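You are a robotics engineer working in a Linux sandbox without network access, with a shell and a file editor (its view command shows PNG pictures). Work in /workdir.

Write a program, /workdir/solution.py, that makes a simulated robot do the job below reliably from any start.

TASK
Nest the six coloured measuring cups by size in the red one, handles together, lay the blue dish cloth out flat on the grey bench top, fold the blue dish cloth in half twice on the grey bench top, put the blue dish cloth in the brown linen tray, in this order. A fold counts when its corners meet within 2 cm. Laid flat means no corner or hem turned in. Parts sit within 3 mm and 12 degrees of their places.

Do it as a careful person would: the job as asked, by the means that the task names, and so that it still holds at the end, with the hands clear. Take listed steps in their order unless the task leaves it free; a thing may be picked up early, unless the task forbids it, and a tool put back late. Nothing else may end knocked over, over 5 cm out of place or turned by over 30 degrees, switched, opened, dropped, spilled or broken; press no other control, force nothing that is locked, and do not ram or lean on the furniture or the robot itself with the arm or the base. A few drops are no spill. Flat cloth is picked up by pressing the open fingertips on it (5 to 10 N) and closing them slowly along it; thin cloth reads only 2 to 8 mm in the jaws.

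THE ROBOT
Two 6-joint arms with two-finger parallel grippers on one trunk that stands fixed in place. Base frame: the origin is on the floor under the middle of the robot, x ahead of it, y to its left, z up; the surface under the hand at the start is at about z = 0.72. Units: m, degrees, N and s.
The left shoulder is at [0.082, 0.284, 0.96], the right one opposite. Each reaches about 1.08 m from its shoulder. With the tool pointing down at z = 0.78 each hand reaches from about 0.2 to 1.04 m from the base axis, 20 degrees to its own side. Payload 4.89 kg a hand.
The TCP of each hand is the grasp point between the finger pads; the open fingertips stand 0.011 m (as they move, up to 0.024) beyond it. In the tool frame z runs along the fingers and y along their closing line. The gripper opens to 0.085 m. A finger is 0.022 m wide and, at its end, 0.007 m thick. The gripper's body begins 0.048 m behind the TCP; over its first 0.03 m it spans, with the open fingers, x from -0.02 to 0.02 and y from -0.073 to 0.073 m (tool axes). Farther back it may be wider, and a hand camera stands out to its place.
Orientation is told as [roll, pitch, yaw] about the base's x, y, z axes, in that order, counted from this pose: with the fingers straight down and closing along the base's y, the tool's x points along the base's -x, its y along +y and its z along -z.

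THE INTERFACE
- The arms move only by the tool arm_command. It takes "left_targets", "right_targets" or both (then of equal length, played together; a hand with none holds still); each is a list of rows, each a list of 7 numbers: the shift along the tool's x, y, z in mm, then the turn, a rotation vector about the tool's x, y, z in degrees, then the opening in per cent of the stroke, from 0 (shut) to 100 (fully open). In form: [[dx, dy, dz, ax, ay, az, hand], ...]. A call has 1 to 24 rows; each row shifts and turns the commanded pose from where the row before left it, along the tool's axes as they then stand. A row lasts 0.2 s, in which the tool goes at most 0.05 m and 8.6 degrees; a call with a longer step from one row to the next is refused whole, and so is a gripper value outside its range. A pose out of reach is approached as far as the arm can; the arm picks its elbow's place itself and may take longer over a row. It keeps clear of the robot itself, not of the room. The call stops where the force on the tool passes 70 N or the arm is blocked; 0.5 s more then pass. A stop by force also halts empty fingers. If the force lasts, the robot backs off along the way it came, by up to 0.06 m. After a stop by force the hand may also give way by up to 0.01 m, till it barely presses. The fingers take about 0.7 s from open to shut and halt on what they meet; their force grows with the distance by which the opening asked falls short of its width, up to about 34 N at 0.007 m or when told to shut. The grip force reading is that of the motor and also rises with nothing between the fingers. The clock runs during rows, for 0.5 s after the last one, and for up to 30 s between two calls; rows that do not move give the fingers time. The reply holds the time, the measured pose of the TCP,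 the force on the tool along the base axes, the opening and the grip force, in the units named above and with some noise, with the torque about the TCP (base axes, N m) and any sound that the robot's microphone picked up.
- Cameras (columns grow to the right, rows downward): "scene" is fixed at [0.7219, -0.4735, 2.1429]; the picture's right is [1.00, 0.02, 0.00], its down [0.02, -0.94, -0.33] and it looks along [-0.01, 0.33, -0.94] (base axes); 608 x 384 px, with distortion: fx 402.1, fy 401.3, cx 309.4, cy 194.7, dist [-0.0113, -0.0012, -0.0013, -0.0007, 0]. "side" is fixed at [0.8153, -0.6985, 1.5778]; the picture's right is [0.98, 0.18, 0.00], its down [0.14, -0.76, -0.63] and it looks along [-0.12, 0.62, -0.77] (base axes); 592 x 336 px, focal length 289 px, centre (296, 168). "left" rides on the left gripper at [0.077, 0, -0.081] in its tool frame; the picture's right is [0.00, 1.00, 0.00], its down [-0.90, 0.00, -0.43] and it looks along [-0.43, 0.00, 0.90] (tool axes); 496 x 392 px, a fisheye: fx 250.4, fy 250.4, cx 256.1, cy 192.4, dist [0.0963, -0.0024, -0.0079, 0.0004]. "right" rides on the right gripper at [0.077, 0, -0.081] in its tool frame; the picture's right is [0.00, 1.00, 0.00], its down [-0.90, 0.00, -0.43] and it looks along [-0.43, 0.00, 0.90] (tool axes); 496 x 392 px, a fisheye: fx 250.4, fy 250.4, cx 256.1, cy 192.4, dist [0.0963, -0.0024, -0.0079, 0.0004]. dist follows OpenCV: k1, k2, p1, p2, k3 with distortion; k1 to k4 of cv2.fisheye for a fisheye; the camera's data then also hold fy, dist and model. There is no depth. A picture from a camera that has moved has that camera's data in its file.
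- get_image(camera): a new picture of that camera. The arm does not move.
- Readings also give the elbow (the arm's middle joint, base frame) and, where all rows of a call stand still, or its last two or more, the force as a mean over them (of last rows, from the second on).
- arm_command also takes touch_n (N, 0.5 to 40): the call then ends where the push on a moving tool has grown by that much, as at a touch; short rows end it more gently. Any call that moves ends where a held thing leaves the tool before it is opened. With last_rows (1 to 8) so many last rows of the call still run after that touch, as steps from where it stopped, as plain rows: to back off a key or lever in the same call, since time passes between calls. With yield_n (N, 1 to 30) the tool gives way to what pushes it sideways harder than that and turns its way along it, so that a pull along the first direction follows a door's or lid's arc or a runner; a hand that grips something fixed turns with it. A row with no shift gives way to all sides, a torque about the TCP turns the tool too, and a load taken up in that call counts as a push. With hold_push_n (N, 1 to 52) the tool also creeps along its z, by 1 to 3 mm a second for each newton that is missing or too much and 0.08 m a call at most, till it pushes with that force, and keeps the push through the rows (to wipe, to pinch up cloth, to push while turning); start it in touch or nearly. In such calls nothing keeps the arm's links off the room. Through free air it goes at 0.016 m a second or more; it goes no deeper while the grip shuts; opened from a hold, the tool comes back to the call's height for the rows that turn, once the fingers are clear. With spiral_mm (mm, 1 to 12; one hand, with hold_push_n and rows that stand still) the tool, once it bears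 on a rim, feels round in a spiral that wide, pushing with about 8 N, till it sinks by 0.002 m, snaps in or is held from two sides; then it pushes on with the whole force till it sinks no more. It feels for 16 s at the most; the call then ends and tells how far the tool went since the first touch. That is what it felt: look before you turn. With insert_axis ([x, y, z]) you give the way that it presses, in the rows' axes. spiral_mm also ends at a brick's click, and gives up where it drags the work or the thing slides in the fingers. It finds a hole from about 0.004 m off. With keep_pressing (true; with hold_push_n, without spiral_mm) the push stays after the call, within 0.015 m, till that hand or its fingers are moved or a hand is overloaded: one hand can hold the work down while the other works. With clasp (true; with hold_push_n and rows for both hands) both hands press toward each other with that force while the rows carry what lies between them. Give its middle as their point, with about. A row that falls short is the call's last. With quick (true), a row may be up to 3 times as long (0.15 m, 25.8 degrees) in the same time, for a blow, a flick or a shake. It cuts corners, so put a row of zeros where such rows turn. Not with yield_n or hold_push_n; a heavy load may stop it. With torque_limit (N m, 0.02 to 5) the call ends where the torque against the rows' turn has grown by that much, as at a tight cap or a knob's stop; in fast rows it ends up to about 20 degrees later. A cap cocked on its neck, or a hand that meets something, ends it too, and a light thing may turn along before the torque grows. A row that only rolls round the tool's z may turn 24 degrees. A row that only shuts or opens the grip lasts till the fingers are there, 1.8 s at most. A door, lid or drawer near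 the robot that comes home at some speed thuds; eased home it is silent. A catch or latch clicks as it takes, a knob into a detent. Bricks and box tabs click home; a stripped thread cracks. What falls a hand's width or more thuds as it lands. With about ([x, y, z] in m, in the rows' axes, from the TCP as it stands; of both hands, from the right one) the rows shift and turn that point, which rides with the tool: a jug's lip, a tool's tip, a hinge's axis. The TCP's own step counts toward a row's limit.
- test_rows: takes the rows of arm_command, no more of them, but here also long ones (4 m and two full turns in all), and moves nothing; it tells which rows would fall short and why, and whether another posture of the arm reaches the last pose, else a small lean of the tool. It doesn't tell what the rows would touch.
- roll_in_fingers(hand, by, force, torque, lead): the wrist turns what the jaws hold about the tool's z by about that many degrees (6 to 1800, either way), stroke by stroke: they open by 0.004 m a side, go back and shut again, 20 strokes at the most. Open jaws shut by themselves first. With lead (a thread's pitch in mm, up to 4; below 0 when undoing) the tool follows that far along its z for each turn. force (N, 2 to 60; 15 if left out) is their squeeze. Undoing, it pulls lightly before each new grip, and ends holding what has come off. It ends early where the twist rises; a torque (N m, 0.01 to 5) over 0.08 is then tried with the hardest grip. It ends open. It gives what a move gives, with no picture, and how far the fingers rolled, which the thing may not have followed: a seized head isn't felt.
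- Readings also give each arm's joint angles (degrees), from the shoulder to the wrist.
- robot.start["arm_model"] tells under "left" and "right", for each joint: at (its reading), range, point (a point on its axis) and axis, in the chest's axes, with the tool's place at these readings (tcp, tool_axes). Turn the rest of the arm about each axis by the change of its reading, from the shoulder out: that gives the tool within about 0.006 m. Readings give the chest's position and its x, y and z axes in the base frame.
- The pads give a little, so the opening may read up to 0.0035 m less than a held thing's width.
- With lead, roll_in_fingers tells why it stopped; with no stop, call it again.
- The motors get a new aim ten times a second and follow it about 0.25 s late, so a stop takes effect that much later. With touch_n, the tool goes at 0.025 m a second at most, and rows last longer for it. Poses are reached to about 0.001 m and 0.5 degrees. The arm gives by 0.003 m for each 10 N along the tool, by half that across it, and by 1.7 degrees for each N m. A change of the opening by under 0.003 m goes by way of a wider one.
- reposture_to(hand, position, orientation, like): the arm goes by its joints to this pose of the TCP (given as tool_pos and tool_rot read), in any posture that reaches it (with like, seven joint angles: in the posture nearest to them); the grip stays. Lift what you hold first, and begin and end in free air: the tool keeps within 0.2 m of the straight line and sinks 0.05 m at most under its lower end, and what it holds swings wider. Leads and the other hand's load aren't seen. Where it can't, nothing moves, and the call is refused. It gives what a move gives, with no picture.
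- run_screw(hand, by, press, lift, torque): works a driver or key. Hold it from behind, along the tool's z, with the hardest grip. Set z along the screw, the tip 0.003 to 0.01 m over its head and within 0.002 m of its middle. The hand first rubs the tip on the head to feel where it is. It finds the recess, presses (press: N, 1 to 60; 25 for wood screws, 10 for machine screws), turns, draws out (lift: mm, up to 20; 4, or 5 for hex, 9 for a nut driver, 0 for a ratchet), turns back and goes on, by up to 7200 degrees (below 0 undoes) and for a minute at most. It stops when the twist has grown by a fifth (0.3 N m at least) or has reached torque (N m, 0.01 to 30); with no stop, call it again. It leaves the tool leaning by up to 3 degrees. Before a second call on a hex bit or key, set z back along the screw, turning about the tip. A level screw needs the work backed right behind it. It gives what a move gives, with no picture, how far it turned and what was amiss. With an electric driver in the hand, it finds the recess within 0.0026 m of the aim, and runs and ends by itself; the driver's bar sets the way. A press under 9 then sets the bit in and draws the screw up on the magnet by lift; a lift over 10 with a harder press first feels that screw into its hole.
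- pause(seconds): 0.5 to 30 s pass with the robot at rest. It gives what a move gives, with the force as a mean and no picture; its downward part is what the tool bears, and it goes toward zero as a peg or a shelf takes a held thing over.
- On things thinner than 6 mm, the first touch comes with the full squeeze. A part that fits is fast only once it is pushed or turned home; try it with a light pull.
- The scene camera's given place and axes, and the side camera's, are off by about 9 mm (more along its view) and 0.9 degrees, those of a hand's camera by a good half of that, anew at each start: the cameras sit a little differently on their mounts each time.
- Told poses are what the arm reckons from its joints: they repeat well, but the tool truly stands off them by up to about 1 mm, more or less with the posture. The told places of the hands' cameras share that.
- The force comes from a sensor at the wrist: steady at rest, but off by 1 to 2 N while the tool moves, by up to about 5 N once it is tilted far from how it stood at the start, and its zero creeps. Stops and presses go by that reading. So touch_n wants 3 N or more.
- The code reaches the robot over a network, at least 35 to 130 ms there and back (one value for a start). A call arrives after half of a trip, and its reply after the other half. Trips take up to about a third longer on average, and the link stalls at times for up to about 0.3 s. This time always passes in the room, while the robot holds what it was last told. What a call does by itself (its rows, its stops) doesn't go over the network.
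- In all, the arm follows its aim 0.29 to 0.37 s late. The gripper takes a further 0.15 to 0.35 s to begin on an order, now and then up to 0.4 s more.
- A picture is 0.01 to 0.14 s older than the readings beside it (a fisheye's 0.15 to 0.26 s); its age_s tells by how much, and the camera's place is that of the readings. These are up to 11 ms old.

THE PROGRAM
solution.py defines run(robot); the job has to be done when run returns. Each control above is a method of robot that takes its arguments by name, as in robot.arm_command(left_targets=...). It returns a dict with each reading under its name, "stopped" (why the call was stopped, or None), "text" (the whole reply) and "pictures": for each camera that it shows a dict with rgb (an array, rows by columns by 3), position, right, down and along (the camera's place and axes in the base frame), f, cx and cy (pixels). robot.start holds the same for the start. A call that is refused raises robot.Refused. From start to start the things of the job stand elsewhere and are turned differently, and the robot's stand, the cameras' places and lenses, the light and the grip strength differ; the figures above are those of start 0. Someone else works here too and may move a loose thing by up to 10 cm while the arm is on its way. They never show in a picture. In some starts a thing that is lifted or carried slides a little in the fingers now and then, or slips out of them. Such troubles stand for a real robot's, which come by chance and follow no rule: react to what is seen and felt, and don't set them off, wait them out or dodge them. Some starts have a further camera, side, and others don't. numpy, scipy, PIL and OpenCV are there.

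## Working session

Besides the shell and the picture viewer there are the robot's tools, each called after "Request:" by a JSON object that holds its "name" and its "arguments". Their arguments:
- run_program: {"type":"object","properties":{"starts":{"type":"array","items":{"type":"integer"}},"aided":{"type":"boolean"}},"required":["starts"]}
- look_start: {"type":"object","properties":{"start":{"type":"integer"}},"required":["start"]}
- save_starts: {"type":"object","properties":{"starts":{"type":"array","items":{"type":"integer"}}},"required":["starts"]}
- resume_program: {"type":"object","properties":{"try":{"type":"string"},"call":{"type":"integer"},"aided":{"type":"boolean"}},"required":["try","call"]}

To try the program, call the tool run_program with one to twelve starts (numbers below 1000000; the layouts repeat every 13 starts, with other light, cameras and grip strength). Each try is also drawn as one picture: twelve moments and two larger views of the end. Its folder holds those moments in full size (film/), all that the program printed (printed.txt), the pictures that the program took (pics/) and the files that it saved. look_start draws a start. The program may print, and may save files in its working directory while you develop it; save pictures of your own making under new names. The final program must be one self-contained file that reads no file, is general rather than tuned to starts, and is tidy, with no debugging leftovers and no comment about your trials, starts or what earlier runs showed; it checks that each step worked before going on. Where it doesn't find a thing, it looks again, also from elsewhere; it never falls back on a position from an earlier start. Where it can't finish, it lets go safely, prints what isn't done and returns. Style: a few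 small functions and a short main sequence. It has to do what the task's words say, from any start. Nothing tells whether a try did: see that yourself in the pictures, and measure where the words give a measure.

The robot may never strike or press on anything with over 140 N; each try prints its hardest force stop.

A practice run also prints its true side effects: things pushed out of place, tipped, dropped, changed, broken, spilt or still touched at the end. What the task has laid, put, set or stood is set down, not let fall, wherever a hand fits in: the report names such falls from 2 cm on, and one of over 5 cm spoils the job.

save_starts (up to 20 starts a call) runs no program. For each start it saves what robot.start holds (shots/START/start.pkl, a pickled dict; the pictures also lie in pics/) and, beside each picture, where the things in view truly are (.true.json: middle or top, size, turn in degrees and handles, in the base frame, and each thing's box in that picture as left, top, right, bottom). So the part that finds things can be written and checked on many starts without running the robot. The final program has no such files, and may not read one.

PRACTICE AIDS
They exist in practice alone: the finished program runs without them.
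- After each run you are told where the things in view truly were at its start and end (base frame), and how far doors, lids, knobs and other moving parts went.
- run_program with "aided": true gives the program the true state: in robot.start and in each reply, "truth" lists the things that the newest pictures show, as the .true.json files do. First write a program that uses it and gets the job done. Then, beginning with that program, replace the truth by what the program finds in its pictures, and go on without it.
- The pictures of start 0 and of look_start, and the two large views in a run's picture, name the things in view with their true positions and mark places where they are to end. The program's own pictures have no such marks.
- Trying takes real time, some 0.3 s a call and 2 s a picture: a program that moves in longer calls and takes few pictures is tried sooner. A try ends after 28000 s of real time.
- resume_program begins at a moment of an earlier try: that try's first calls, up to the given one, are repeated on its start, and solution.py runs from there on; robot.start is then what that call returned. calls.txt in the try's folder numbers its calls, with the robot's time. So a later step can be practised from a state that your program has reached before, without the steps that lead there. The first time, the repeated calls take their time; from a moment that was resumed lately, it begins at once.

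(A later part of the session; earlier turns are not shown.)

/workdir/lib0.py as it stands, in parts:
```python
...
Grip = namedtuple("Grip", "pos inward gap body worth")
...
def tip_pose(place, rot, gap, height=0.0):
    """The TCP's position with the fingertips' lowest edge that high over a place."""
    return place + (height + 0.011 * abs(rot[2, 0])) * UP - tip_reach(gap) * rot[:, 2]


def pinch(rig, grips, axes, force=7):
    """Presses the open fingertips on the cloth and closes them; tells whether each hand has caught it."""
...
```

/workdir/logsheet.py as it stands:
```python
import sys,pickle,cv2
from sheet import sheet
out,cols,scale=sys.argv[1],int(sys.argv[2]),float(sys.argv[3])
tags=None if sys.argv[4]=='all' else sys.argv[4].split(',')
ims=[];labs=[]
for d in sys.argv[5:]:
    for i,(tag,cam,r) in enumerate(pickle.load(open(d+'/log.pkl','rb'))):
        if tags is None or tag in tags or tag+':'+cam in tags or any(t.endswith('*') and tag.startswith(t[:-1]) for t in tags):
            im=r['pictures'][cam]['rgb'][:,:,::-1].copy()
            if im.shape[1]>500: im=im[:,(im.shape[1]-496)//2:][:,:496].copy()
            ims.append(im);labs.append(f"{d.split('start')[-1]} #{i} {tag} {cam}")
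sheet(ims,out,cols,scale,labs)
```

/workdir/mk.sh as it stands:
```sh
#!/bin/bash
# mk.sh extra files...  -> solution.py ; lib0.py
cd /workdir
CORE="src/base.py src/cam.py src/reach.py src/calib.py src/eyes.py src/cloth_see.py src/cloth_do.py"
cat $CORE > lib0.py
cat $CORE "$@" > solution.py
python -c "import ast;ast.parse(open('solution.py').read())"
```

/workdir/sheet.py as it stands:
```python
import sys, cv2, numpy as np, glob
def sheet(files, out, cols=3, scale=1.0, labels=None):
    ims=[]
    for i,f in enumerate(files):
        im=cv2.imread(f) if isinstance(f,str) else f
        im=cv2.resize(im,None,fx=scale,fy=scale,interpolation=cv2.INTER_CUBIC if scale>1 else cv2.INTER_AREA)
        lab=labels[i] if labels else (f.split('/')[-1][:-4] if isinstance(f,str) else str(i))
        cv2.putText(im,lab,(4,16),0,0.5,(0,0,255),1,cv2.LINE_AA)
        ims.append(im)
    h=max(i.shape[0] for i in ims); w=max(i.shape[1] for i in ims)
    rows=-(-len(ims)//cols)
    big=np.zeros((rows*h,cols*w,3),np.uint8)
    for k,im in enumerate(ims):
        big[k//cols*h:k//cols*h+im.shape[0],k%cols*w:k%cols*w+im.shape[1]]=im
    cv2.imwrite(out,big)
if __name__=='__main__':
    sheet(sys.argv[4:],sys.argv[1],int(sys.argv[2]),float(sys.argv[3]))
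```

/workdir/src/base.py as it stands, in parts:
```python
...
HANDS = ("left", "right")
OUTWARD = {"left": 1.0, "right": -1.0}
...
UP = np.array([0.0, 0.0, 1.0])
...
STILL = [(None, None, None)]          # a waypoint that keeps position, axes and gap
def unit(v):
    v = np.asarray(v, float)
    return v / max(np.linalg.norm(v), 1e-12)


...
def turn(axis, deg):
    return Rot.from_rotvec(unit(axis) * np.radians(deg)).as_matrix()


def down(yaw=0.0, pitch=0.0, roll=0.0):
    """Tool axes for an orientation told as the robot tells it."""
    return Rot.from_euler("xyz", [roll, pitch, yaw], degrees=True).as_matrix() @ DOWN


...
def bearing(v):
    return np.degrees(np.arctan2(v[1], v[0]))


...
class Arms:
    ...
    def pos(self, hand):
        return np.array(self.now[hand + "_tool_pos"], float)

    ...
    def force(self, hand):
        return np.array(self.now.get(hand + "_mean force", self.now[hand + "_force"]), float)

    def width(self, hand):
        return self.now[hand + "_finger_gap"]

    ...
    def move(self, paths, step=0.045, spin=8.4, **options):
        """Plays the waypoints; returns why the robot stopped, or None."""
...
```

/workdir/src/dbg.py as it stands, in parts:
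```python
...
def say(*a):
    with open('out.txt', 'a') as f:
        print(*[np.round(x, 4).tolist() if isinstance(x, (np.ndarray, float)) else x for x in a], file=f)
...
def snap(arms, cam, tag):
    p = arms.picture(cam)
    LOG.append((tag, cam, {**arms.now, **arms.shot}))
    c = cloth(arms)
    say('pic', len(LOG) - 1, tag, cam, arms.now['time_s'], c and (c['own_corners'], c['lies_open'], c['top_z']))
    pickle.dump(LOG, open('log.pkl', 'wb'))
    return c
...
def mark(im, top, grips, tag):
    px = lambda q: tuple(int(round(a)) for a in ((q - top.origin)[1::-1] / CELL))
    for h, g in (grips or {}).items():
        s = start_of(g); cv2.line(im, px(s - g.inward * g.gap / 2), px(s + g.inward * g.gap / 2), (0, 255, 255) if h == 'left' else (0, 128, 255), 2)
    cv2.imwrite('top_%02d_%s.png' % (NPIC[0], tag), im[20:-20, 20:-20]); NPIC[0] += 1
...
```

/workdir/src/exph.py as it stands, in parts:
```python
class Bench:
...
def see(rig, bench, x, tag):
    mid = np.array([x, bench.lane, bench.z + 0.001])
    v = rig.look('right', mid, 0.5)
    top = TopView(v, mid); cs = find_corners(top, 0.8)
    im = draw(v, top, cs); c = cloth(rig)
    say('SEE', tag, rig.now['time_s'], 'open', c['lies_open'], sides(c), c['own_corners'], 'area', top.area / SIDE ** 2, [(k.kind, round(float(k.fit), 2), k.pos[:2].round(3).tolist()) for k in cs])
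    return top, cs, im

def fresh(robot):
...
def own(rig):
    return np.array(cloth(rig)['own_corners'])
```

View /workdir/view/a.png

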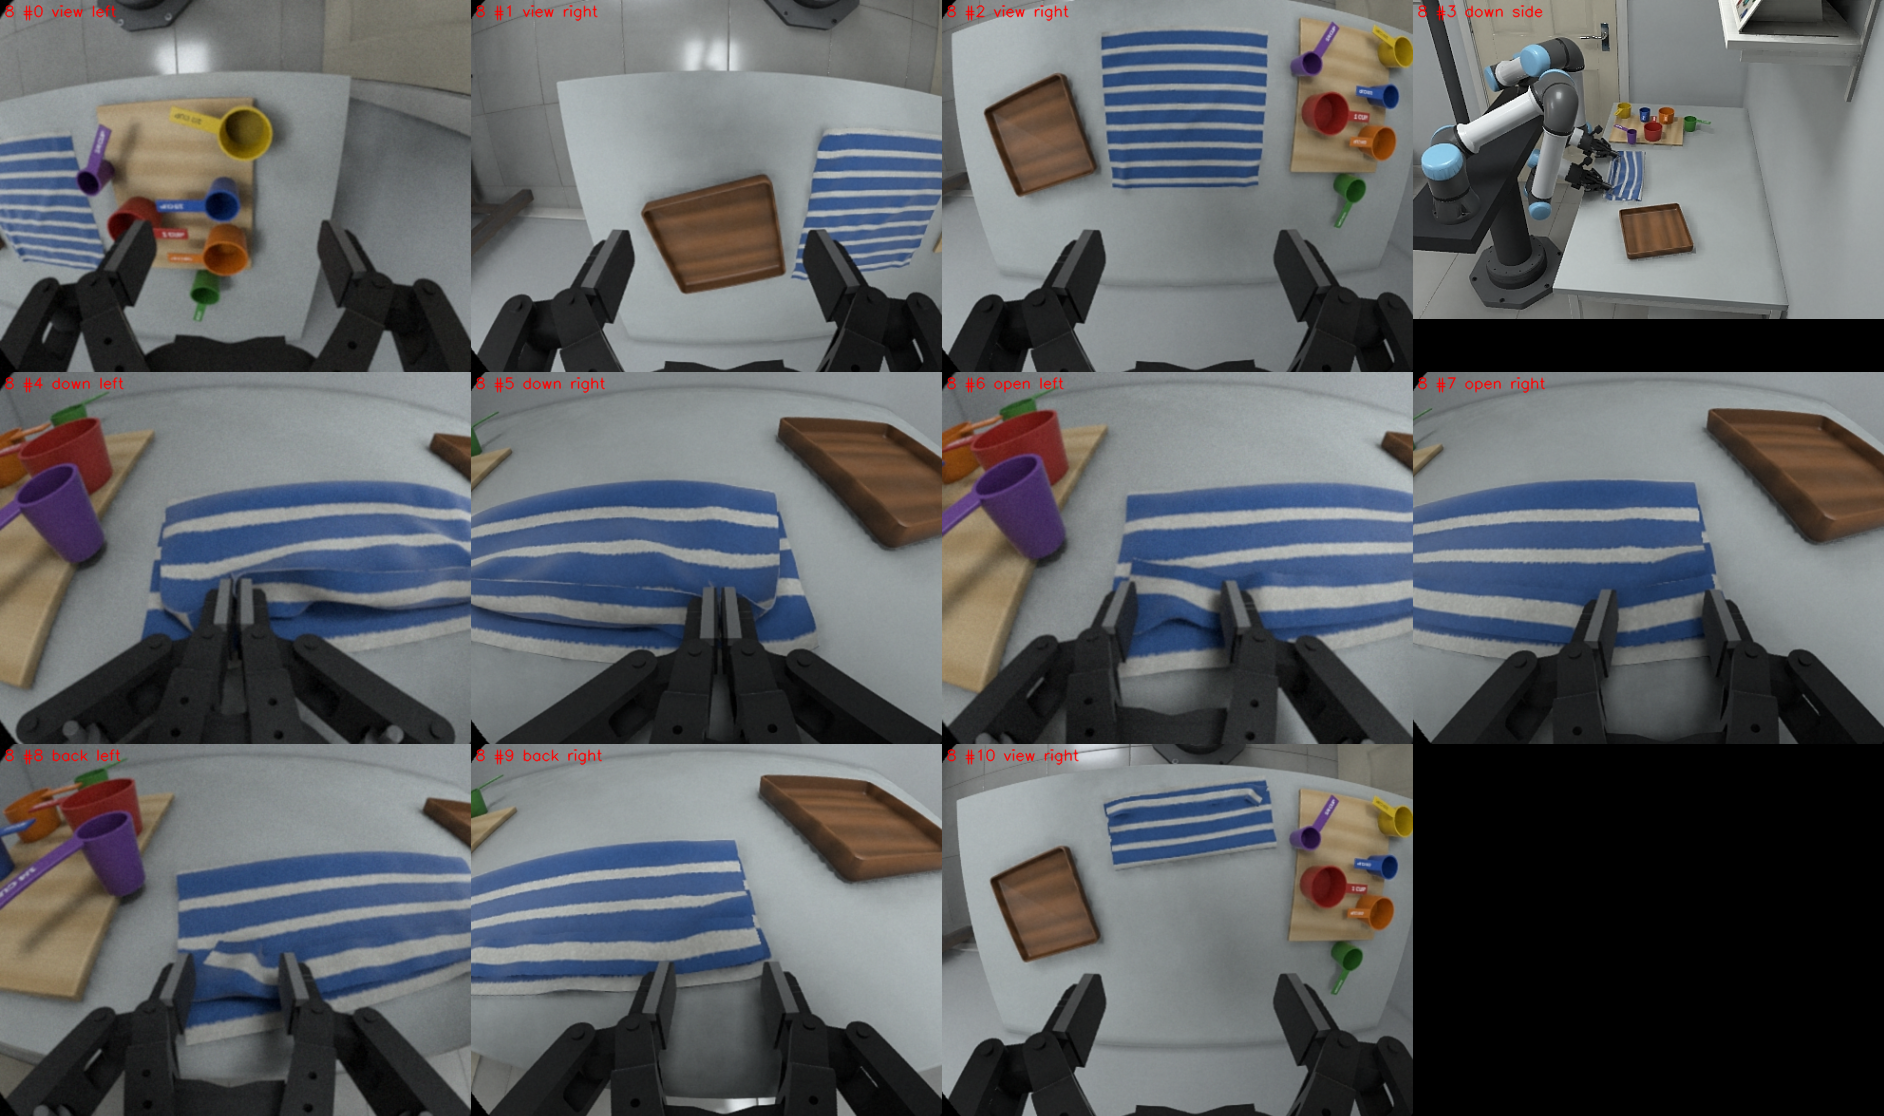

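```bash
cd /workdir
cat > src/exp7.py <<'E'
def gaps(rig):
    c = own(rig); return np.round([np.linalg.norm(c[i] - c[j]) for i, j in itertools.combinations(range(4), 2)], 3)
def lay_ridge(rig, bench, ys, yaws, x_end, lean=35):
    def at(x, height, pitch, gap=None):
        out = {}
        for h in ys:
            rot = turn([0, -1, 0], pitch) @ down(yaws[h])
            out[h] = (np.array([x, ys[h], bench.z + height]) - 0.024 * rot[:, 2], rot, gap)
        return out
    def path(*pts): return {h: [p[h] for p in pts] for h in ys}
    rig.move({h: [(rig.pos(h) + 0.17 * UP, None, None)] for h in ys}, step=0.025)
    rig.move(path(at(x_end + 0.26, 0.175, 10)), step=0.025)
    snap(rig, 'side', 'hang')
    rig.move(path(at(x_end + 0.2, 0.135, 20), at(x_end + 0.06, 0.05, lean), at(x_end, 0.014, lean), at(x_end, 0.014, lean)), step=0.025)
    snap(rig, 'side', 'down')
    for h in ys: snap(rig, h, 'down')
    rig.move(path(at(x_end, 0.016, lean, 0.018), at(x_end, 0.016, lean), at(x_end - 0.04, 0.03, lean), at(x_end - 0.05, 0.12, lean)), step=0.02)
def run(robot):
    rig = fresh(robot); bench = Bench(rig)
    c = own(rig); c[:, 2] = bench.z + 0.001
    c = c[np.argsort(-c[:, 0])]; far = c[:2][np.argsort(-c[:2, 1])]; near = c[2:][np.argsort(-c[2:, 1])]
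    mids = (far + near) / 2
    grips = {h: Grip(mids[i] + 0.033 * unit(mids[1 - i] - mids[i]), unit(far[i] - near[i]), 0.05, None, 1) for i, h in enumerate(HANDS)}
    yaws = {h: -90 * OUTWARD[h] for h in HANDS}
    pinch(rig, grips, {h: down(bearing(g.inward) + yaws[h]) for h, g in grips.items()})
    snap(rig, 'left', 'pinch')
    lay_ridge(rig, bench, {h: bench.lane + OUTWARD[h] * 0.131 for h in HANDS}, yaws, 0.56)
    top, cs, im = see(rig, bench, 0.64, 'fold1'); mark(im, top, None, 'fold1'); say('GAPS', gaps(rig))
    c = own(rig); c[:, 2] = bench.z + 0.002; c = c[np.argsort(-c[:, 1])]
    way = unit(c[:2].mean(0) - c[2:].mean(0)); g = Grip(c.mean(0) + 0.07 * np.cross(UP, way), way, 0.05, None, 1)
    pinch(rig, {'right': g}, {'right': down(bearing(way) - 90)})
    snap(rig, 'right', 'pinch')
    lay_ridge(rig, bench, {'right': bench.lane}, {'right': 90}, 0.56)
    top, cs, im = see(rig, bench, 0.64, 'fold2'); mark(im, top, None, 'fold2'); say('GAPS', gaps(rig))
E
./mk.sh src/dbg.py src/exph.py src/exp7.py; python mock.py 8 flat
```

```text
crowd 2 -0.017 [array([ 0.69, -0.04,  0.85]), array([ 0.7 , -0.16,  0.85])]
crowd 2 -0.054 [array([ 0.69, -0.06,  0.84]), array([ 0.71, -0.15,  0.84])]
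crowd 2 -0.054 [array([ 0.69, -0.06,  0.81]), array([ 0.71, -0.15,  0.81])]
crowd 2 -0.054 [array([ 0.69, -0.06,  0.78]), array([ 0.71, -0.15,  0.78])]
crowd 2 -0.054 [array([ 0.69, -0.06,  0.75]), array([ 0.71, -0.15,  0.75])]
crowd 3 -0.054 [array([ 0.69, -0.06,  0.75]), array([ 0.71, -0.15,  0.75])]
crowd 3 -0.054 [array([ 0.69, -0.06,  0.75]), array([ 0.71, -0.15,  0.75])]
crowd 3 -0.054 [array([ 0.69, -0.06,  0.75]), array([ 0.71, -0.15,  0.75])]
crowd 3 -0.054 [array([ 0.69, -0.06,  0.75]), array([ 0.71, -0.15,  0.75])]
crowd 3 -0.054 [array([ 0.69, -0.06,  0.75]), array([ 0.71, -0.15,  0.75])]
crowd 3 -0.054 [array([ 0.69, -0.06,  0.75]), array([ 0.71, -0.15,  0.75])]
crowd 3 -0.054 [array([ 0.69, -0.06,  0.75]), array([ 0.71, -0.15,  0.75])]
crowd 3 -0.054 [array([ 0.69, -0.06,  0.75]), array([ 0.71, -0.15,  0.75])]
crowd 3 -0.054 [array([ 0.69, -0.06,  0.75]), array([ 0.71, -0.15,  0.75])]
crowd 3 -0.054 [array([ 0.69, -0.06,  0.75]), array([ 0.71, -0.15,  0.75])]
crowd 3 -0.054 [array([ 0.69, -0.06,  0.75]), array([ 0.71, -0.15,  0.75])]
crowd 3 -0.054 [array([ 0.69, -0.06,  0.75]), array([ 0.71, -0.15,  0.75])]
crowd 3 -0.054 [array([ 0.69, -0.06,  0.75]), array([ 0.71, -0.15,  0.75])]
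crowd 4 -0.054 [array([ 0.69, -0.06,  0.77]), array([ 0.71, -0.15,  0.77])]
crowd 4 -0.054 [array([ 0.69, -0.06,  0.8 ]), array([ 0.71, -0.15,  0.8 ])]
crowd 4 -0.054 [array([ 0.69, -0.06,  0.82]), array([ 0.71, -0.15,  0.82])]
crowd 4 -0.054 [array([ 0.69, -0.06,  0.85]), array([ 0.71, -0.15,  0.85])]
crowd 4 -0.054 [array([ 0.69, -0.06,  0.87]), array([ 0.71, -0.15,  0.87])]
crowd 4 -0.054 [array([ 0.69, -0.06,  0.89]), array([ 0.71, -0.15,  0.89])]
crowd 4 -0.054 [array([ 0.69, -0.06,  0.92]), array([ 0.71, -0.15,  0.92])]
crowd 5 -0.035 [array([ 0.71, -0.05,  0.92]), array([ 0.72, -0.15,  0.92])]
crowd 5 -0.016 [array([ 0.72, -0.03,  0.92]), array([ 0.74, -0.16,  0.92])]
calls 16 time 44
```

Request:
{"name": "resume_program", "arguments": {"try": "008_start8", "call": 42, "aided": true}}

```text
start 8: the program ran to its end; ended at 178 s after 30 calls; force stops 0; side effects: none; picture: runs/011_start8/film.png
truly, at the start (base frame, m): orange nesting cup middle [0.727, 0.342, 0.76], turned -90.0 degrees; yellow nesting cup middle [0.509, 0.376, 0.76], turned -108.0 degrees; green nesting cup middle [0.874, 0.315, 0.748], turned -17.0 degrees; blue nesting cup middle [0.623, 0.336, 0.76], turned -90.0 degrees; purple nesting cup middle [0.552, 0.186, 0.76], turned 148.0 degrees; blue dish cloth middle [0.712, -0.09, 0.744], its own corners [[0.659, -0.12, 0.721], [0.708, -0.211, 0.721], [0.734, -0.145, 0.721], [0.715, 0.06, 0.721]], 23% lying open; grey bench top top [0.789, -0.04, 0.72], turned -90.0 degrees; linen tray top [0.728, -0.39, 0.725], turned -75.0 degrees; drying board middle [0.644, 0.295, 0.726], turned -90.0 degrees; red nesting cup middle [0.675, 0.245, 0.76], turned 90.0 degrees; brown linen tray middle [0.728, -0.39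, 0.735], turned -75.0 degrees
truly, at the end (base frame, m): orange nesting cup middle [0.727, 0.342, 0.76], turned -90.0 degrees; yellow nesting cup middle [0.509, 0.376, 0.76], turned -108.0 degrees; green nesting cup middle [0.874, 0.315, 0.748], turned -17.0 degrees; blue nesting cup middle [0.623, 0.336, 0.76], turned -90.0 degrees; purple nesting cup middle [0.552, 0.186, 0.76], turned 148.0 degrees; blue dish cloth middle [0.66, -0.082, 0.733], its own corners [[0.708, 0.017, 0.721], [0.766, -0.209, 0.721], [0.716, 0.016, 0.721], [0.709, 0.001, 0.723]], 34% lying open; grey bench top top [0.789, -0.04, 0.72], turned -90.0 degrees; linen tray top [0.728, -0.39, 0.725], turned -75.0 degrees; drying board middle [0.644, 0.295, 0.726], turned -90.0 degrees; red nesting cup middle [0.675, 0.245, 0.76], turned 90.0 degrees; door lever middle [0.339, 0.772, 1.021], turned to -0.0 degrees (shut 0.0, open 40.0)
truly, parts that move: door lever turns from 0 (shut) to 40 (open) degrees: -0 at the start, -0 to -0 on the way, -0 at the end
```

```bash
cd /workdir; cat runs/011_start8/out.txt | cut -c1-300; python logsheet.py view/a.png 5 0.75 'pinch,hang,down,view:right' runs/011_start8
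```

```text
pinch {'left': (0.002, [0.6789, 0.0661, 0.7456], [0.0, -0.4, 6.43]), 'right': (0.002, [0.6838, -0.1975, 0.7457], [-0.25, 0.23, 6.89])} 139.9 None
pic 2 pinch left 139.9 ([[0.829, -0.234, 0.721], [0.54, -0.231, 0.73], [0.532, 0.101, 0.721], [0.823, 0.1, 0.726]], 0.89, 0.749)
pic 3 hang side 144.3 ([[0.818, -0.231, 0.746], [0.803, -0.227, 0.748], [0.816, 0.101, 0.743], [0.823, 0.098, 0.749]], 0.1, 0.911)
pic 4 down side 148.2 ([[0.711, -0.232, 0.722], [0.706, -0.231, 0.721], [0.707, 0.106, 0.721], [0.707, 0.1, 0.727]], 0.49, 0.746)
pic 5 down left 148.2 ([[0.711, -0.232, 0.722], [0.706, -0.231, 0.721], [0.707, 0.106, 0.721], [0.707, 0.1, 0.727]], 0.49, 0.746)
pic 6 down right 148.2 ([[0.711, -0.232, 0.722], [0.706, -0.231, 0.721], [0.707, 0.106, 0.721], [0.707, 0.1, 0.727]], 0.49, 0.746)
SEE fold1 155.0 open 0.49 [0.331, 0.005, 0.337, 0.008] [[0.711, -0.231, 0.722], [0.706, -0.231, 0.721], [0.708, 0.106, 0.721], [0.708, 0.1, 0.726]] area 0.5117 [(0, 0.99, [0.709, -0.233]), (1, 0.99, [0.537, -0.231]), (1, 0.99, [0.538, 0.104]), (0, 0.94, [0.709, 0.105])]
GAPS [0.005, 0.337, 0.331, 0.337, 0.331, 0.008]
pinch {'right': (0.002, [0.6395, -0.0655, 0.7462], [-0.05, 0.33, 6.62])} 162.1 None
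pic 8 pinch right 162.1 ([[0.715, -0.213, 0.723], [0.707, -0.223, 0.721], [0.708, 0.099, 0.721], [0.709, 0.081, 0.728]], 0.45, 0.746)
pic 9 hang side 167.5 ([[0.838, 0.008, 0.743], [0.754, -0.23, 0.721], [0.715, 0.007, 0.721], [0.828, 0.0, 0.743]], 0.2, 0.91)
pic 10 down side 171.4 ([[0.708, 0.016, 0.721], [0.766, -0.209, 0.721], [0.716, 0.015, 0.721], [0.709, 0.001, 0.723]], 0.34, 0.77)
pic 11 down right 171.4 ([[0.708, 0.016, 0.721], [0.766, -0.209, 0.721], [0.716, 0.015, 0.721], [0.709, 0.001, 0.723]], 0.34, 0.77)
SEE fold2 178.1 open 0.34 [0.016, 0.233, 0.23, 0.017] [[0.708, 0.017, 0.721], [0.766, -0.209, 0.721], [0.716, 0.016, 0.721], [0.709, 0.001, 0.723]] area 0.3092 [(0, 0.98, [0.539, 0.006]), (1, 0.96, [0.76, -0.211])]
GAPS [0.233, 0.008, 0.016, 0.23, 0.218, 0.017]
```

View /workdir/view/a.png

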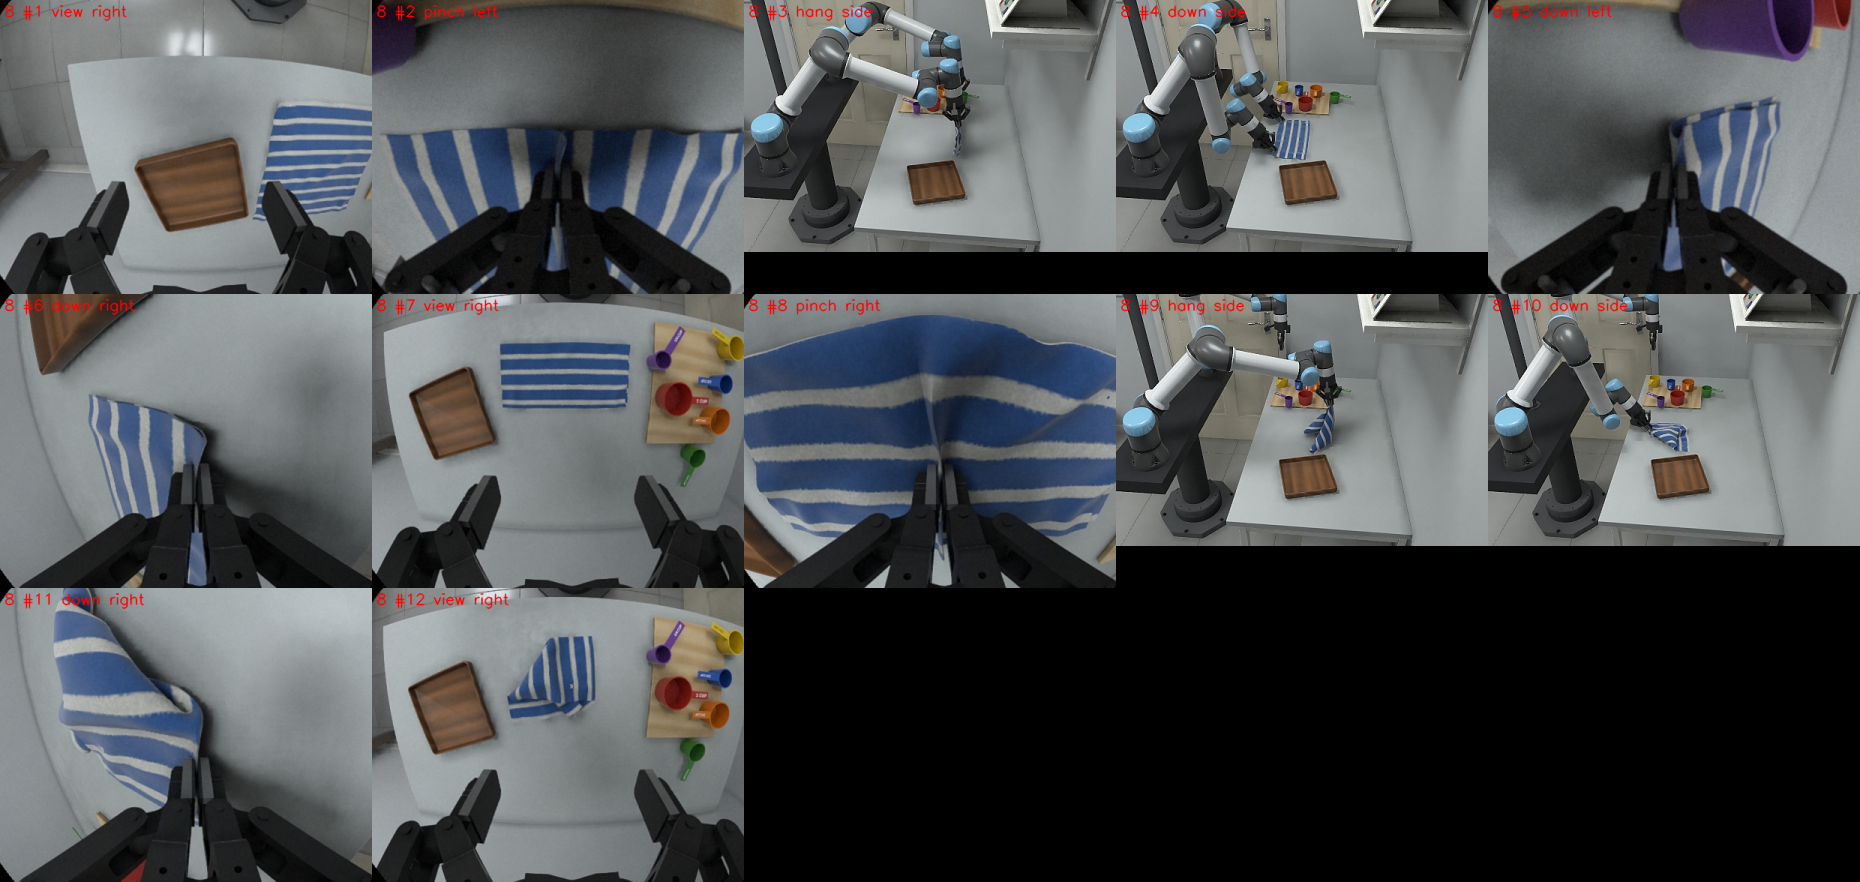

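```bash
cd /workdir
cut -c1-110 runs/011_start8/calls.txt | tail -32
```

```text
41 120.4 s arm_command
42 120.5 s get_image
43 121.8 s pause
44 125.0 s arm_command
45 125.1 s get_image
46 125.5 s get_image
47 125.9 s get_image
48 129.5 s arm_command
49 139.9 s arm_command
50 140.0 s get_image
51 142.2 s arm_command
52 144.3 s arm_command
53 144.4 s get_image
54 148.2 s arm_command
55 148.3 s get_image
56 148.5 s get_image
57 148.6 s get_image
58 151.4 s arm_command
59 155.0 s arm_command
60 155.2 s get_image
61 158.2 s arm_command
62 162.1 s arm_command
63 162.2 s get_image
64 164.5 s arm_command
65 167.5 s arm_command
66 167.6 s get_image
67 171.4 s arm_command
68 171.6 s get_image
69 171.7 s get_image
70 174.5 s arm_command
71 178.1 s arm_command
72 178.3 s get_image
```

```bash
cd /workdir; python - <<'E'
s=open('src/exp7.py').read()
head=s[:s.index('def run(robot)')]
open('src/exp7h.py','w').write(head)
E
cat > src/exp8.py <<'E'
def pinch2(rig, grips, axes, g0, g1, force, hover):
    rig.move({h: [(tip_pose(g.pos, axes[h], g0, 0.08), axes[h], g0), (tip_pose(g.pos, axes[h], g0, 0.006), None, None)] for h, g in grips.items()})
    n = int(round((g0 - g1) / 0.005))
    rig.move({h: STILL * 3 + [(None, None, g0 + (g1 - g0) * i / n) for i in range(1, n + 1)] + STILL for h in grips}, hold_push_n=force)
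    say('half', {h: (rig.width(h), rig.pos(h).tolist(), rig.force(h).tolist()) for h in grips}, own(rig))
    snap(rig, 'right', 'pinch')
    rig.move({h: [(tip_pose(g.pos, axes[h], 0, hover), None, None)] + [(None, None, g1 * (1 - i / 5)) for i in range(1, 6)] + STILL for h, g in grips.items()})
    say('pinch', {h: (rig.width(h), rig.pos(h).tolist(), rig.force(h).tolist()) for h in grips}, rig.now['time_s'], rig.now['stopped'])
def run(robot):
    rig = fresh(robot); bench = Bench(rig)
    c = own(rig); c[:, 2] = bench.z + 0.002; c = c[np.argsort(-c[:, 1])]
    way = unit(c[:2].mean(0) - c[2:].mean(0)); g = Grip(c.mean(0) + 0.07 * np.cross(UP, way), way, 0.05, None, 1)
    pinch2(rig, {'right': g}, {'right': down(bearing(way) - 90)}, 0.085, 0.05, 7, 0.002)
    snap(rig, 'right', 'pinch')
    lay_ridge(rig, bench, {'right': bench.lane}, {'right': 90}, 0.56)
    top, cs, im = see(rig, bench, 0.64, 'fold2'); mark(im, top, None, 'fold2'); say('GAPS', gaps(rig))
E
./mk.sh src/dbg.py src/exph.py src/exp7h.py src/exp8.py; python mock.py 8 flat | tail -3
```

```text
calls 10 time 24
```

Request:
{"name": "resume_program", "arguments": {"try": "011_start8", "call": 60, "aided": true}}

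```text
start 8: the program ran to its end; ended at 193 s after 19 calls; force stops 0; side effects: none; picture: runs/012_start8/film.png
truly, at the start (base frame, m): orange nesting cup middle [0.727, 0.342, 0.76], turned -90.0 degrees; yellow nesting cup middle [0.509, 0.376, 0.76], turned -108.0 degrees; green nesting cup middle [0.874, 0.315, 0.748], turned -17.0 degrees; blue nesting cup middle [0.623, 0.336, 0.76], turned -90.0 degrees; purple nesting cup middle [0.552, 0.186, 0.76], turned 148.0 degrees; blue dish cloth middle [0.712, -0.09, 0.744], its own corners [[0.659, -0.12, 0.721], [0.708, -0.211, 0.721], [0.734, -0.145, 0.721], [0.715, 0.06, 0.721]], 23% lying open; grey bench top top [0.789, -0.04, 0.72], turned -90.0 degrees; linen tray top [0.728, -0.39, 0.725], turned -75.0 degrees; drying board middle [0.644, 0.295, 0.726], turned -90.0 degrees; red nesting cup middle [0.675, 0.245, 0.76], turned 90.0 degrees; brown linen tray middle [0.728, -0.39, 0.735], turned -75.0 degrees
truly, at the end (base frame, m): orange nesting cup middle [0.727, 0.342, 0.76], turned -90.0 degrees; yellow nesting cup middle [0.509, 0.376, 0.76], turned -108.0 degrees; green nesting cup middle [0.874, 0.315, 0.748], turned -17.0 degrees; blue nesting cup middle [0.623, 0.336, 0.76], turned -90.0 degrees; purple nesting cup middle [0.552, 0.186, 0.76], turned 148.0 degrees; blue dish cloth middle [0.621, -0.066, 0.73], its own corners [[0.696, 0.01, 0.723], [0.695, 0.001, 0.723], [0.729, -0.003, 0.721], [0.65, -0.03, 0.721]], 26% lying open; grey bench top top [0.789, -0.04, 0.72], turned -90.0 degrees; linen tray top [0.728, -0.39, 0.725], turned -75.0 degrees; drying board middle [0.644, 0.295, 0.726], turned -90.0 degrees; red nesting cup middle [0.675, 0.245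, 0.76], turned 90.0 degrees; door lever middle [0.339, 0.772, 1.021], turned to -0.0 degrees (shut 0.0, open 40.0)
truly, parts that move: door lever turns from 0 (shut) to 40 (open) degrees: -0 at the start, -0 to -0 on the way, -0 at the end
```

```bash
cd /workdir; cat runs/012_start8/out.txt | cut -c1-300; python logsheet.py view/a.png 4 0.8 'pinch,hang,down,view:right' runs/012_start8
```

```text
half {'right': (0.0484, [0.6415, -0.0631, 0.7434], [-0.19, -0.31, 8.52])} [[0.711, -0.231, 0.722], [0.706, -0.231, 0.721], [0.708, 0.106, 0.721], [0.708, 0.1, 0.726]]
pic 2 pinch right 168.1 ([[0.714, -0.212, 0.722], [0.709, -0.212, 0.721], [0.711, 0.088, 0.721], [0.711, 0.082, 0.726]], 0.46, 0.751)
pinch {'right': (0.0032, [0.6374, -0.0644, 0.7466], [-0.76, -0.64, 4.52])} 176.4 None
pic 3 pinch right 176.4 ([[0.713, -0.198, 0.723], [0.708, -0.198, 0.721], [0.706, 0.089, 0.721], [0.707, 0.067, 0.728]], 0.42, 0.757)
pic 4 hang side 181.8 ([[0.826, 0.0, 0.758], [0.824, -0.005, 0.757], [0.815, -0.006, 0.721], [0.803, -0.013, 0.756]], 0.09, 0.924)
pic 5 down side 185.7 ([[0.696, 0.009, 0.723], [0.695, 0.001, 0.723], [0.729, -0.003, 0.721], [0.65, -0.03, 0.721]], 0.26, 0.758)
pic 6 down right 185.7 ([[0.696, 0.009, 0.723], [0.695, 0.001, 0.723], [0.729, -0.003, 0.721], [0.65, -0.03, 0.721]], 0.26, 0.758)
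SEE fold2 192.4 open 0.26 [0.061, 0.009, 0.034, 0.083] [[0.696, 0.01, 0.723], [0.695, 0.001, 0.723], [0.729, -0.003, 0.721], [0.65, -0.03, 0.721]] area 0.2601 [(1, 0.99, [0.701, -0.156]), (0, 0.98, [0.525, 0.007]), (1, 0.94, [0.541, -0.161]), (1, 0.84, [0.723, -0.007])]
GAPS [0.009, 0.036, 0.061, 0.034, 0.055, 0.083]
```

View /workdir/view/a.png

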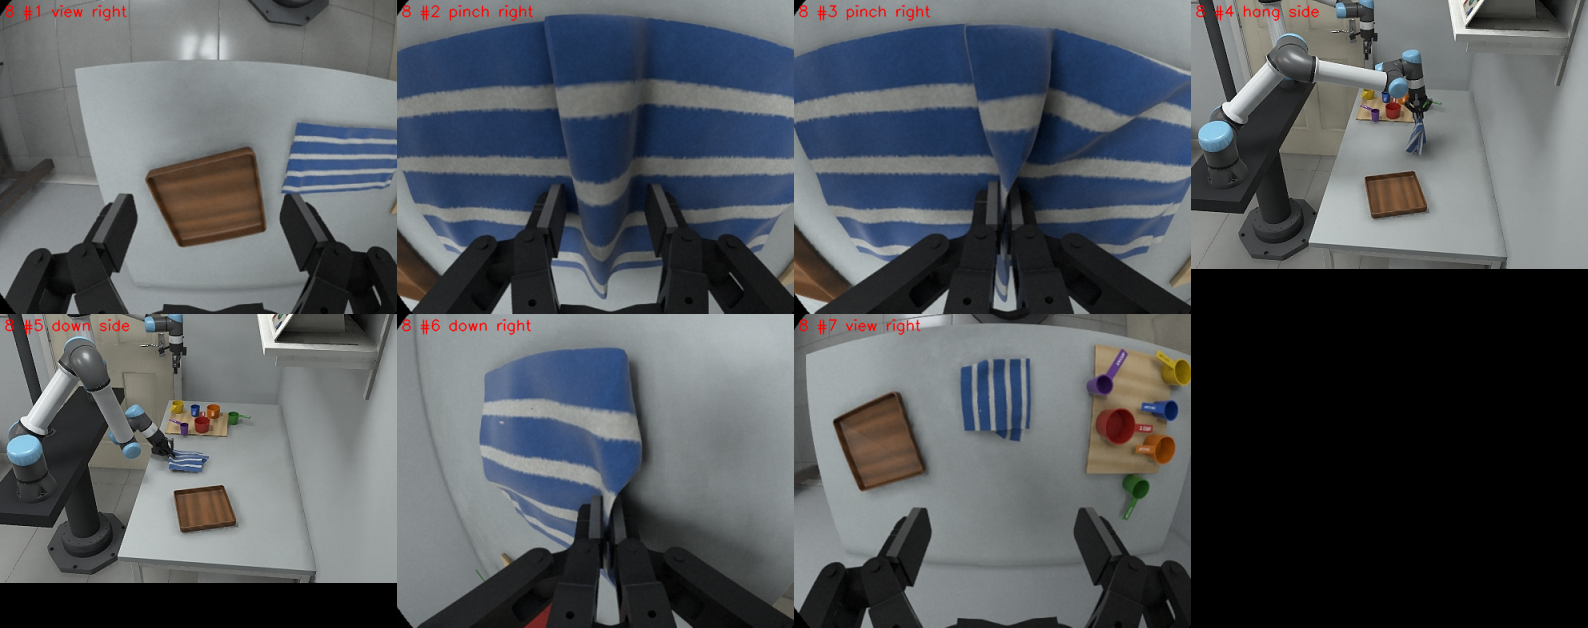

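```bash
cd /workdir; python - <<'E'
import pickle,cv2,numpy as np
L=pickle.load(open('runs/012_start8/log.pkl','rb'))
ims=[]
for i in (2,3):
    im=L[i][2]['pictures']['right']['rgb'][:,:,::-1].astype(np.float32)
    ims.append(cv2.resize(np.clip(im*1.7,0,255).astype(np.uint8),None,fx=1.9,fy=1.9,interpolation=cv2.INTER_CUBIC))
cv2.imwrite('view/a.png',np.hstack(ims))
E
```

```text
(no output)
```

View /workdir/view/a.png

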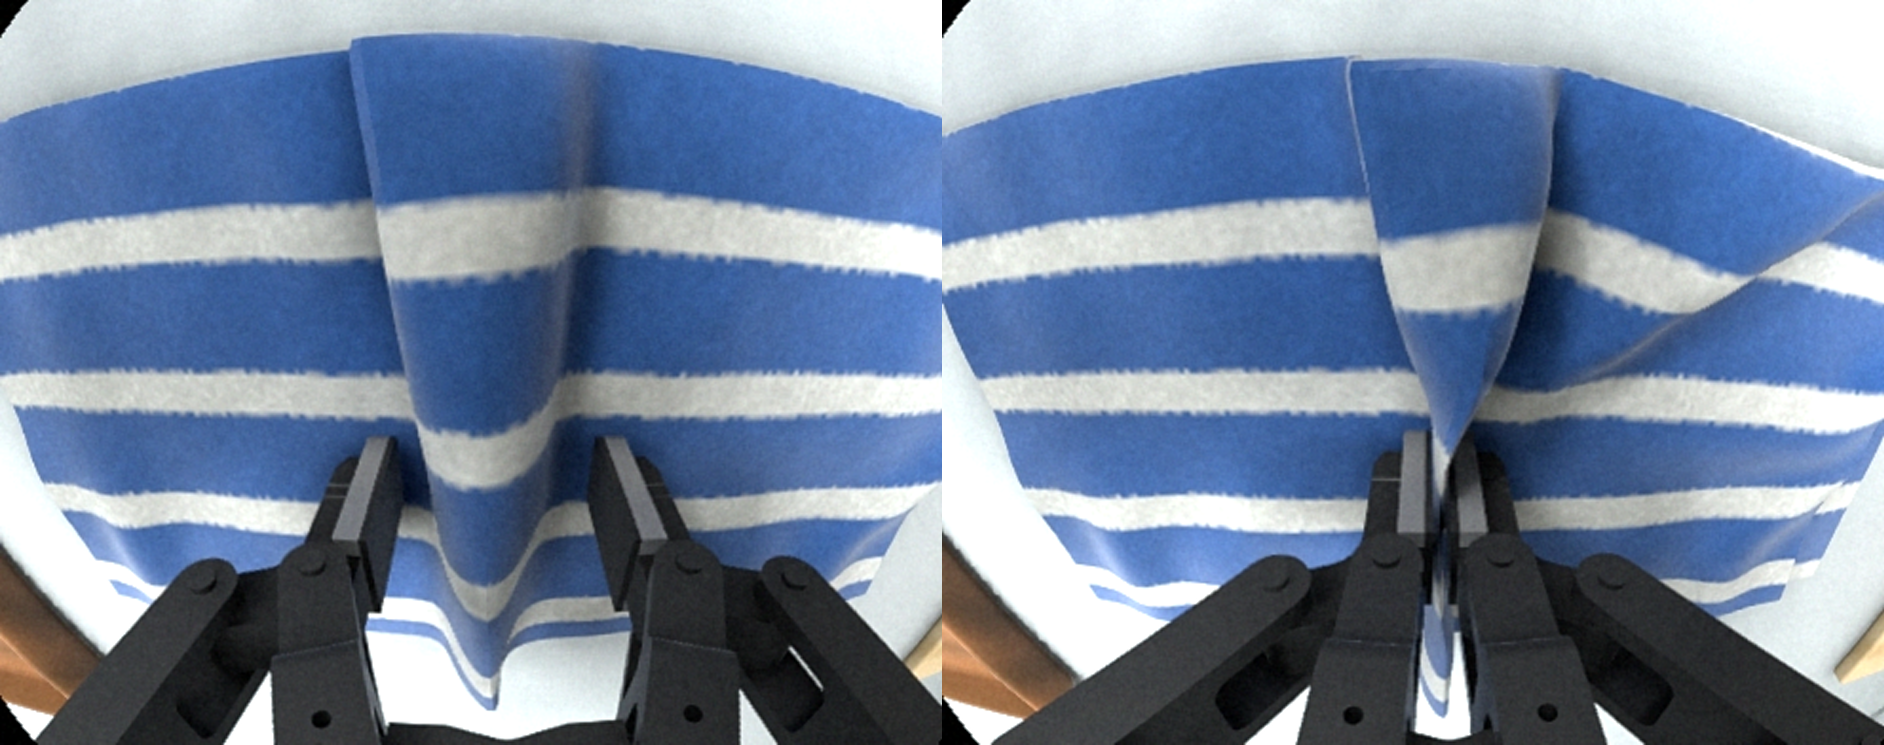

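```bash
cd /workdir; python - <<'E'
s=open('src/exp7h.py').read()
s=s.replace("""    rig.move({h: [(rig.pos(h) + 0.17 * UP, None, None)] for h in ys}, step=0.025)
    rig.move(path(at(x_end + 0.26, 0.175, 10)), step=0.025)
    snap(rig, 'side', 'hang')
    rig.move(path(at(x_end + 0.2, 0.135, 20), at(x_end + 0.06, 0.05, lean), at(x_end, 0.014, lean), at(x_end, 0.014, lean)), step=0.025)
""","""    rig.move({h: [(rig.pos(h) + 0.16 * UP, None, None)] for h in ys}, step=0.025)
    rig.move(path(at(x_end + 0.3, 0.165, lean), at(x_end + 0.3, 0.165, lean)), step=0.025)
    snap(rig, 'side', 'hang')
    rig.move(path(*[at(x_end + 0.3 * (1 - t), 0.014 + 0.14 * (1 - t ** 1.8), lean) for t in np.linspace(0.07, 1, 15)], at(x_end, 0.014, lean)), step=0.04)
""")
open('src/exp7h.py','w').write(s)
s=open('src/exp8.py').read()
s=s.replace("0.085, 0.05, 7, 0.002)","0.085, 0.05, 7, 0.008)").replace("c.mean(0) + 0.07 *","c.mean(0) + 0.05 *")
s=s.replace("""    rig.move({h: [(tip_pose(g.pos, axes[h], 0, hover), None, None)] + [(None, None, g1 * (1 - i / 5)) for i in range(1, 6)] + STILL for h, g in grips.items()})""",
"""    rig.move({h: [(tip_pose(g.pos, axes[h], 0, hover), None, None), (None, None, g1 * 0.4), (None, None, 0.0)] + STILL for h, g in grips.items()})""")
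open('src/exp8.py','w').write(s)
E
./mk.sh src/dbg.py src/exph.py src/exp7h.py src/exp8.py; python mock.py 8 flat | tail -3
```

```text
calls 10 time 24
```

Request:
{"name": "resume_program", "arguments": {"try": "011_start8", "call": 60, "aided": true}}

```text
start 8: the program ran to its end; ended at 186 s after 19 calls; force stops 0; side effects: none; picture: runs/013_start8/film.png
truly, at the start (base frame, m): orange nesting cup middle [0.727, 0.342, 0.76], turned -90.0 degrees; yellow nesting cup middle [0.509, 0.376, 0.76], turned -108.0 degrees; green nesting cup middle [0.874, 0.315, 0.748], turned -17.0 degrees; blue nesting cup middle [0.623, 0.336, 0.76], turned -90.0 degrees; purple nesting cup middle [0.552, 0.186, 0.76], turned 148.0 degrees; blue dish cloth middle [0.712, -0.09, 0.744], its own corners [[0.659, -0.12, 0.721], [0.708, -0.211, 0.721], [0.734, -0.145, 0.721], [0.715, 0.06, 0.721]], 23% lying open; grey bench top top [0.789, -0.04, 0.72], turned -90.0 degrees; linen tray top [0.728, -0.39, 0.725], turned -75.0 degrees; drying board middle [0.644, 0.295, 0.726], turned -90.0 degrees; red nesting cup middle [0.675, 0.245, 0.76], turned 90.0 degrees; brown linen tray middle [0.728, -0.39, 0.735], turned -75.0 degrees
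truly, at the end (base frame, m): orange nesting cup middle [0.727, 0.342, 0.76], turned -90.0 degrees; yellow nesting cup middle [0.509, 0.376, 0.76], turned -108.0 degrees; green nesting cup middle [0.874, 0.315, 0.748], turned -17.0 degrees; blue nesting cup middle [0.623, 0.336, 0.76], turned -90.0 degrees; purple nesting cup middle [0.552, 0.186, 0.76], turned 148.0 degrees; blue dish cloth middle [0.627, -0.066, 0.723], its own corners [[0.719, -0.206, 0.724], [0.716, -0.207, 0.721], [0.714, 0.083, 0.721], [0.712, 0.076, 0.729]], 48% lying open; grey bench top top [0.789, -0.04, 0.72], turned -90.0 degrees; linen tray top [0.728, -0.39, 0.725], turned -75.0 degrees; drying board middle [0.644, 0.295, 0.726], turned -90.0 degrees; red nesting cup middle [0.675, 0.245, 0.76], turned 90.0 degrees; door lever middle [0.339, 0.772, 1.021], turned to -0.0 degrees (shut 0.0, open 40.0)
truly, parts that move: door lever turns from 0 (shut) to 40 (open) degrees: -0 at the start, -0 to -0 on the way, -0 at the end
```

```bash
cd /workdir; cat runs/013_start8/out.txt | cut -c1-300; python logsheet.py view/a.png 3 0.8 'pinch,hang,down,view:right' runs/013_start8; python - <<'E'
import cv2
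a=cv2.imread('view/a.png'); h=a.shape[0]//3; w=a.shape[1]//3
import numpy as np
t=[a[i//3*h:i//3*h+h,i%3*w:i%3*w+w] for i in (1,2,3,5,6)]
cv2.imwrite('view/a.png',np.hstack(t))
E
```

```text
half {'right': (0.0484, [0.6604, -0.0632, 0.7433], [-0.44, -0.43, 8.93])} [[0.711, -0.231, 0.722], [0.706, -0.231, 0.721], [0.708, 0.106, 0.721], [0.708, 0.1, 0.726]]
pic 2 pinch right 167.9 ([[0.722, -0.208, 0.722], [0.717, -0.209, 0.721], [0.715, 0.085, 0.721], [0.715, 0.08, 0.726]], 0.47, 0.747)
!!SHORT right 169.2 [0.6583, -0.0641, 0.7545] [0.6576, -0.0647, 0.7479] stopped in row 2 (right hand): the held thing left the tool; the commanded pose is now the measured one time_s: 169.2|left_tool_pos: [0.5202, 0.4005, 0.9996]|left_tool_rot: [-0.2, 0.3, 0.0]|left_force: [0.1, 0.0, 0.2]|left_torqu
pinch {'right': (0.0196, [0.6576, -0.0647, 0.7479], [0.0, 0.1, 0.1])} 169.2 stopped in row 2 (right hand): the held thing left the tool; the commanded pose is now the measured one
pic 3 pinch right 169.2 ([[0.722, -0.209, 0.722], [0.717, -0.209, 0.721], [0.715, 0.086, 0.721], [0.715, 0.081, 0.725]], 0.47, 0.746)
pic 4 hang side 174.9 ([[0.722, -0.209, 0.722], [0.717, -0.209, 0.721], [0.715, 0.086, 0.721], [0.715, 0.081, 0.725]], 0.47, 0.743)
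pic 5 down side 179.1 ([[0.722, -0.208, 0.723], [0.717, -0.209, 0.721], [0.715, 0.085, 0.721], [0.715, 0.08, 0.728]], 0.47, 0.752)
pic 6 down right 179.1 ([[0.722, -0.208, 0.723], [0.717, -0.209, 0.721], [0.715, 0.085, 0.721], [0.715, 0.08, 0.728]], 0.47, 0.752)
SEE fold2 185.7 open 0.48 [0.282, 0.004, 0.29, 0.011] [[0.719, -0.206, 0.724], [0.716, -0.207, 0.721], [0.714, 0.083, 0.721], [0.712, 0.076, 0.729]] area 0.4742 [(1, 0.99, [0.547, -0.236]), (1, 0.99, [0.544, 0.102]), (0, 0.99, [0.717, -0.208]), (0, 0.94, [0.714, 0.079])]
GAPS [0.004, 0.289, 0.282, 0.29, 0.283, 0.011]
```

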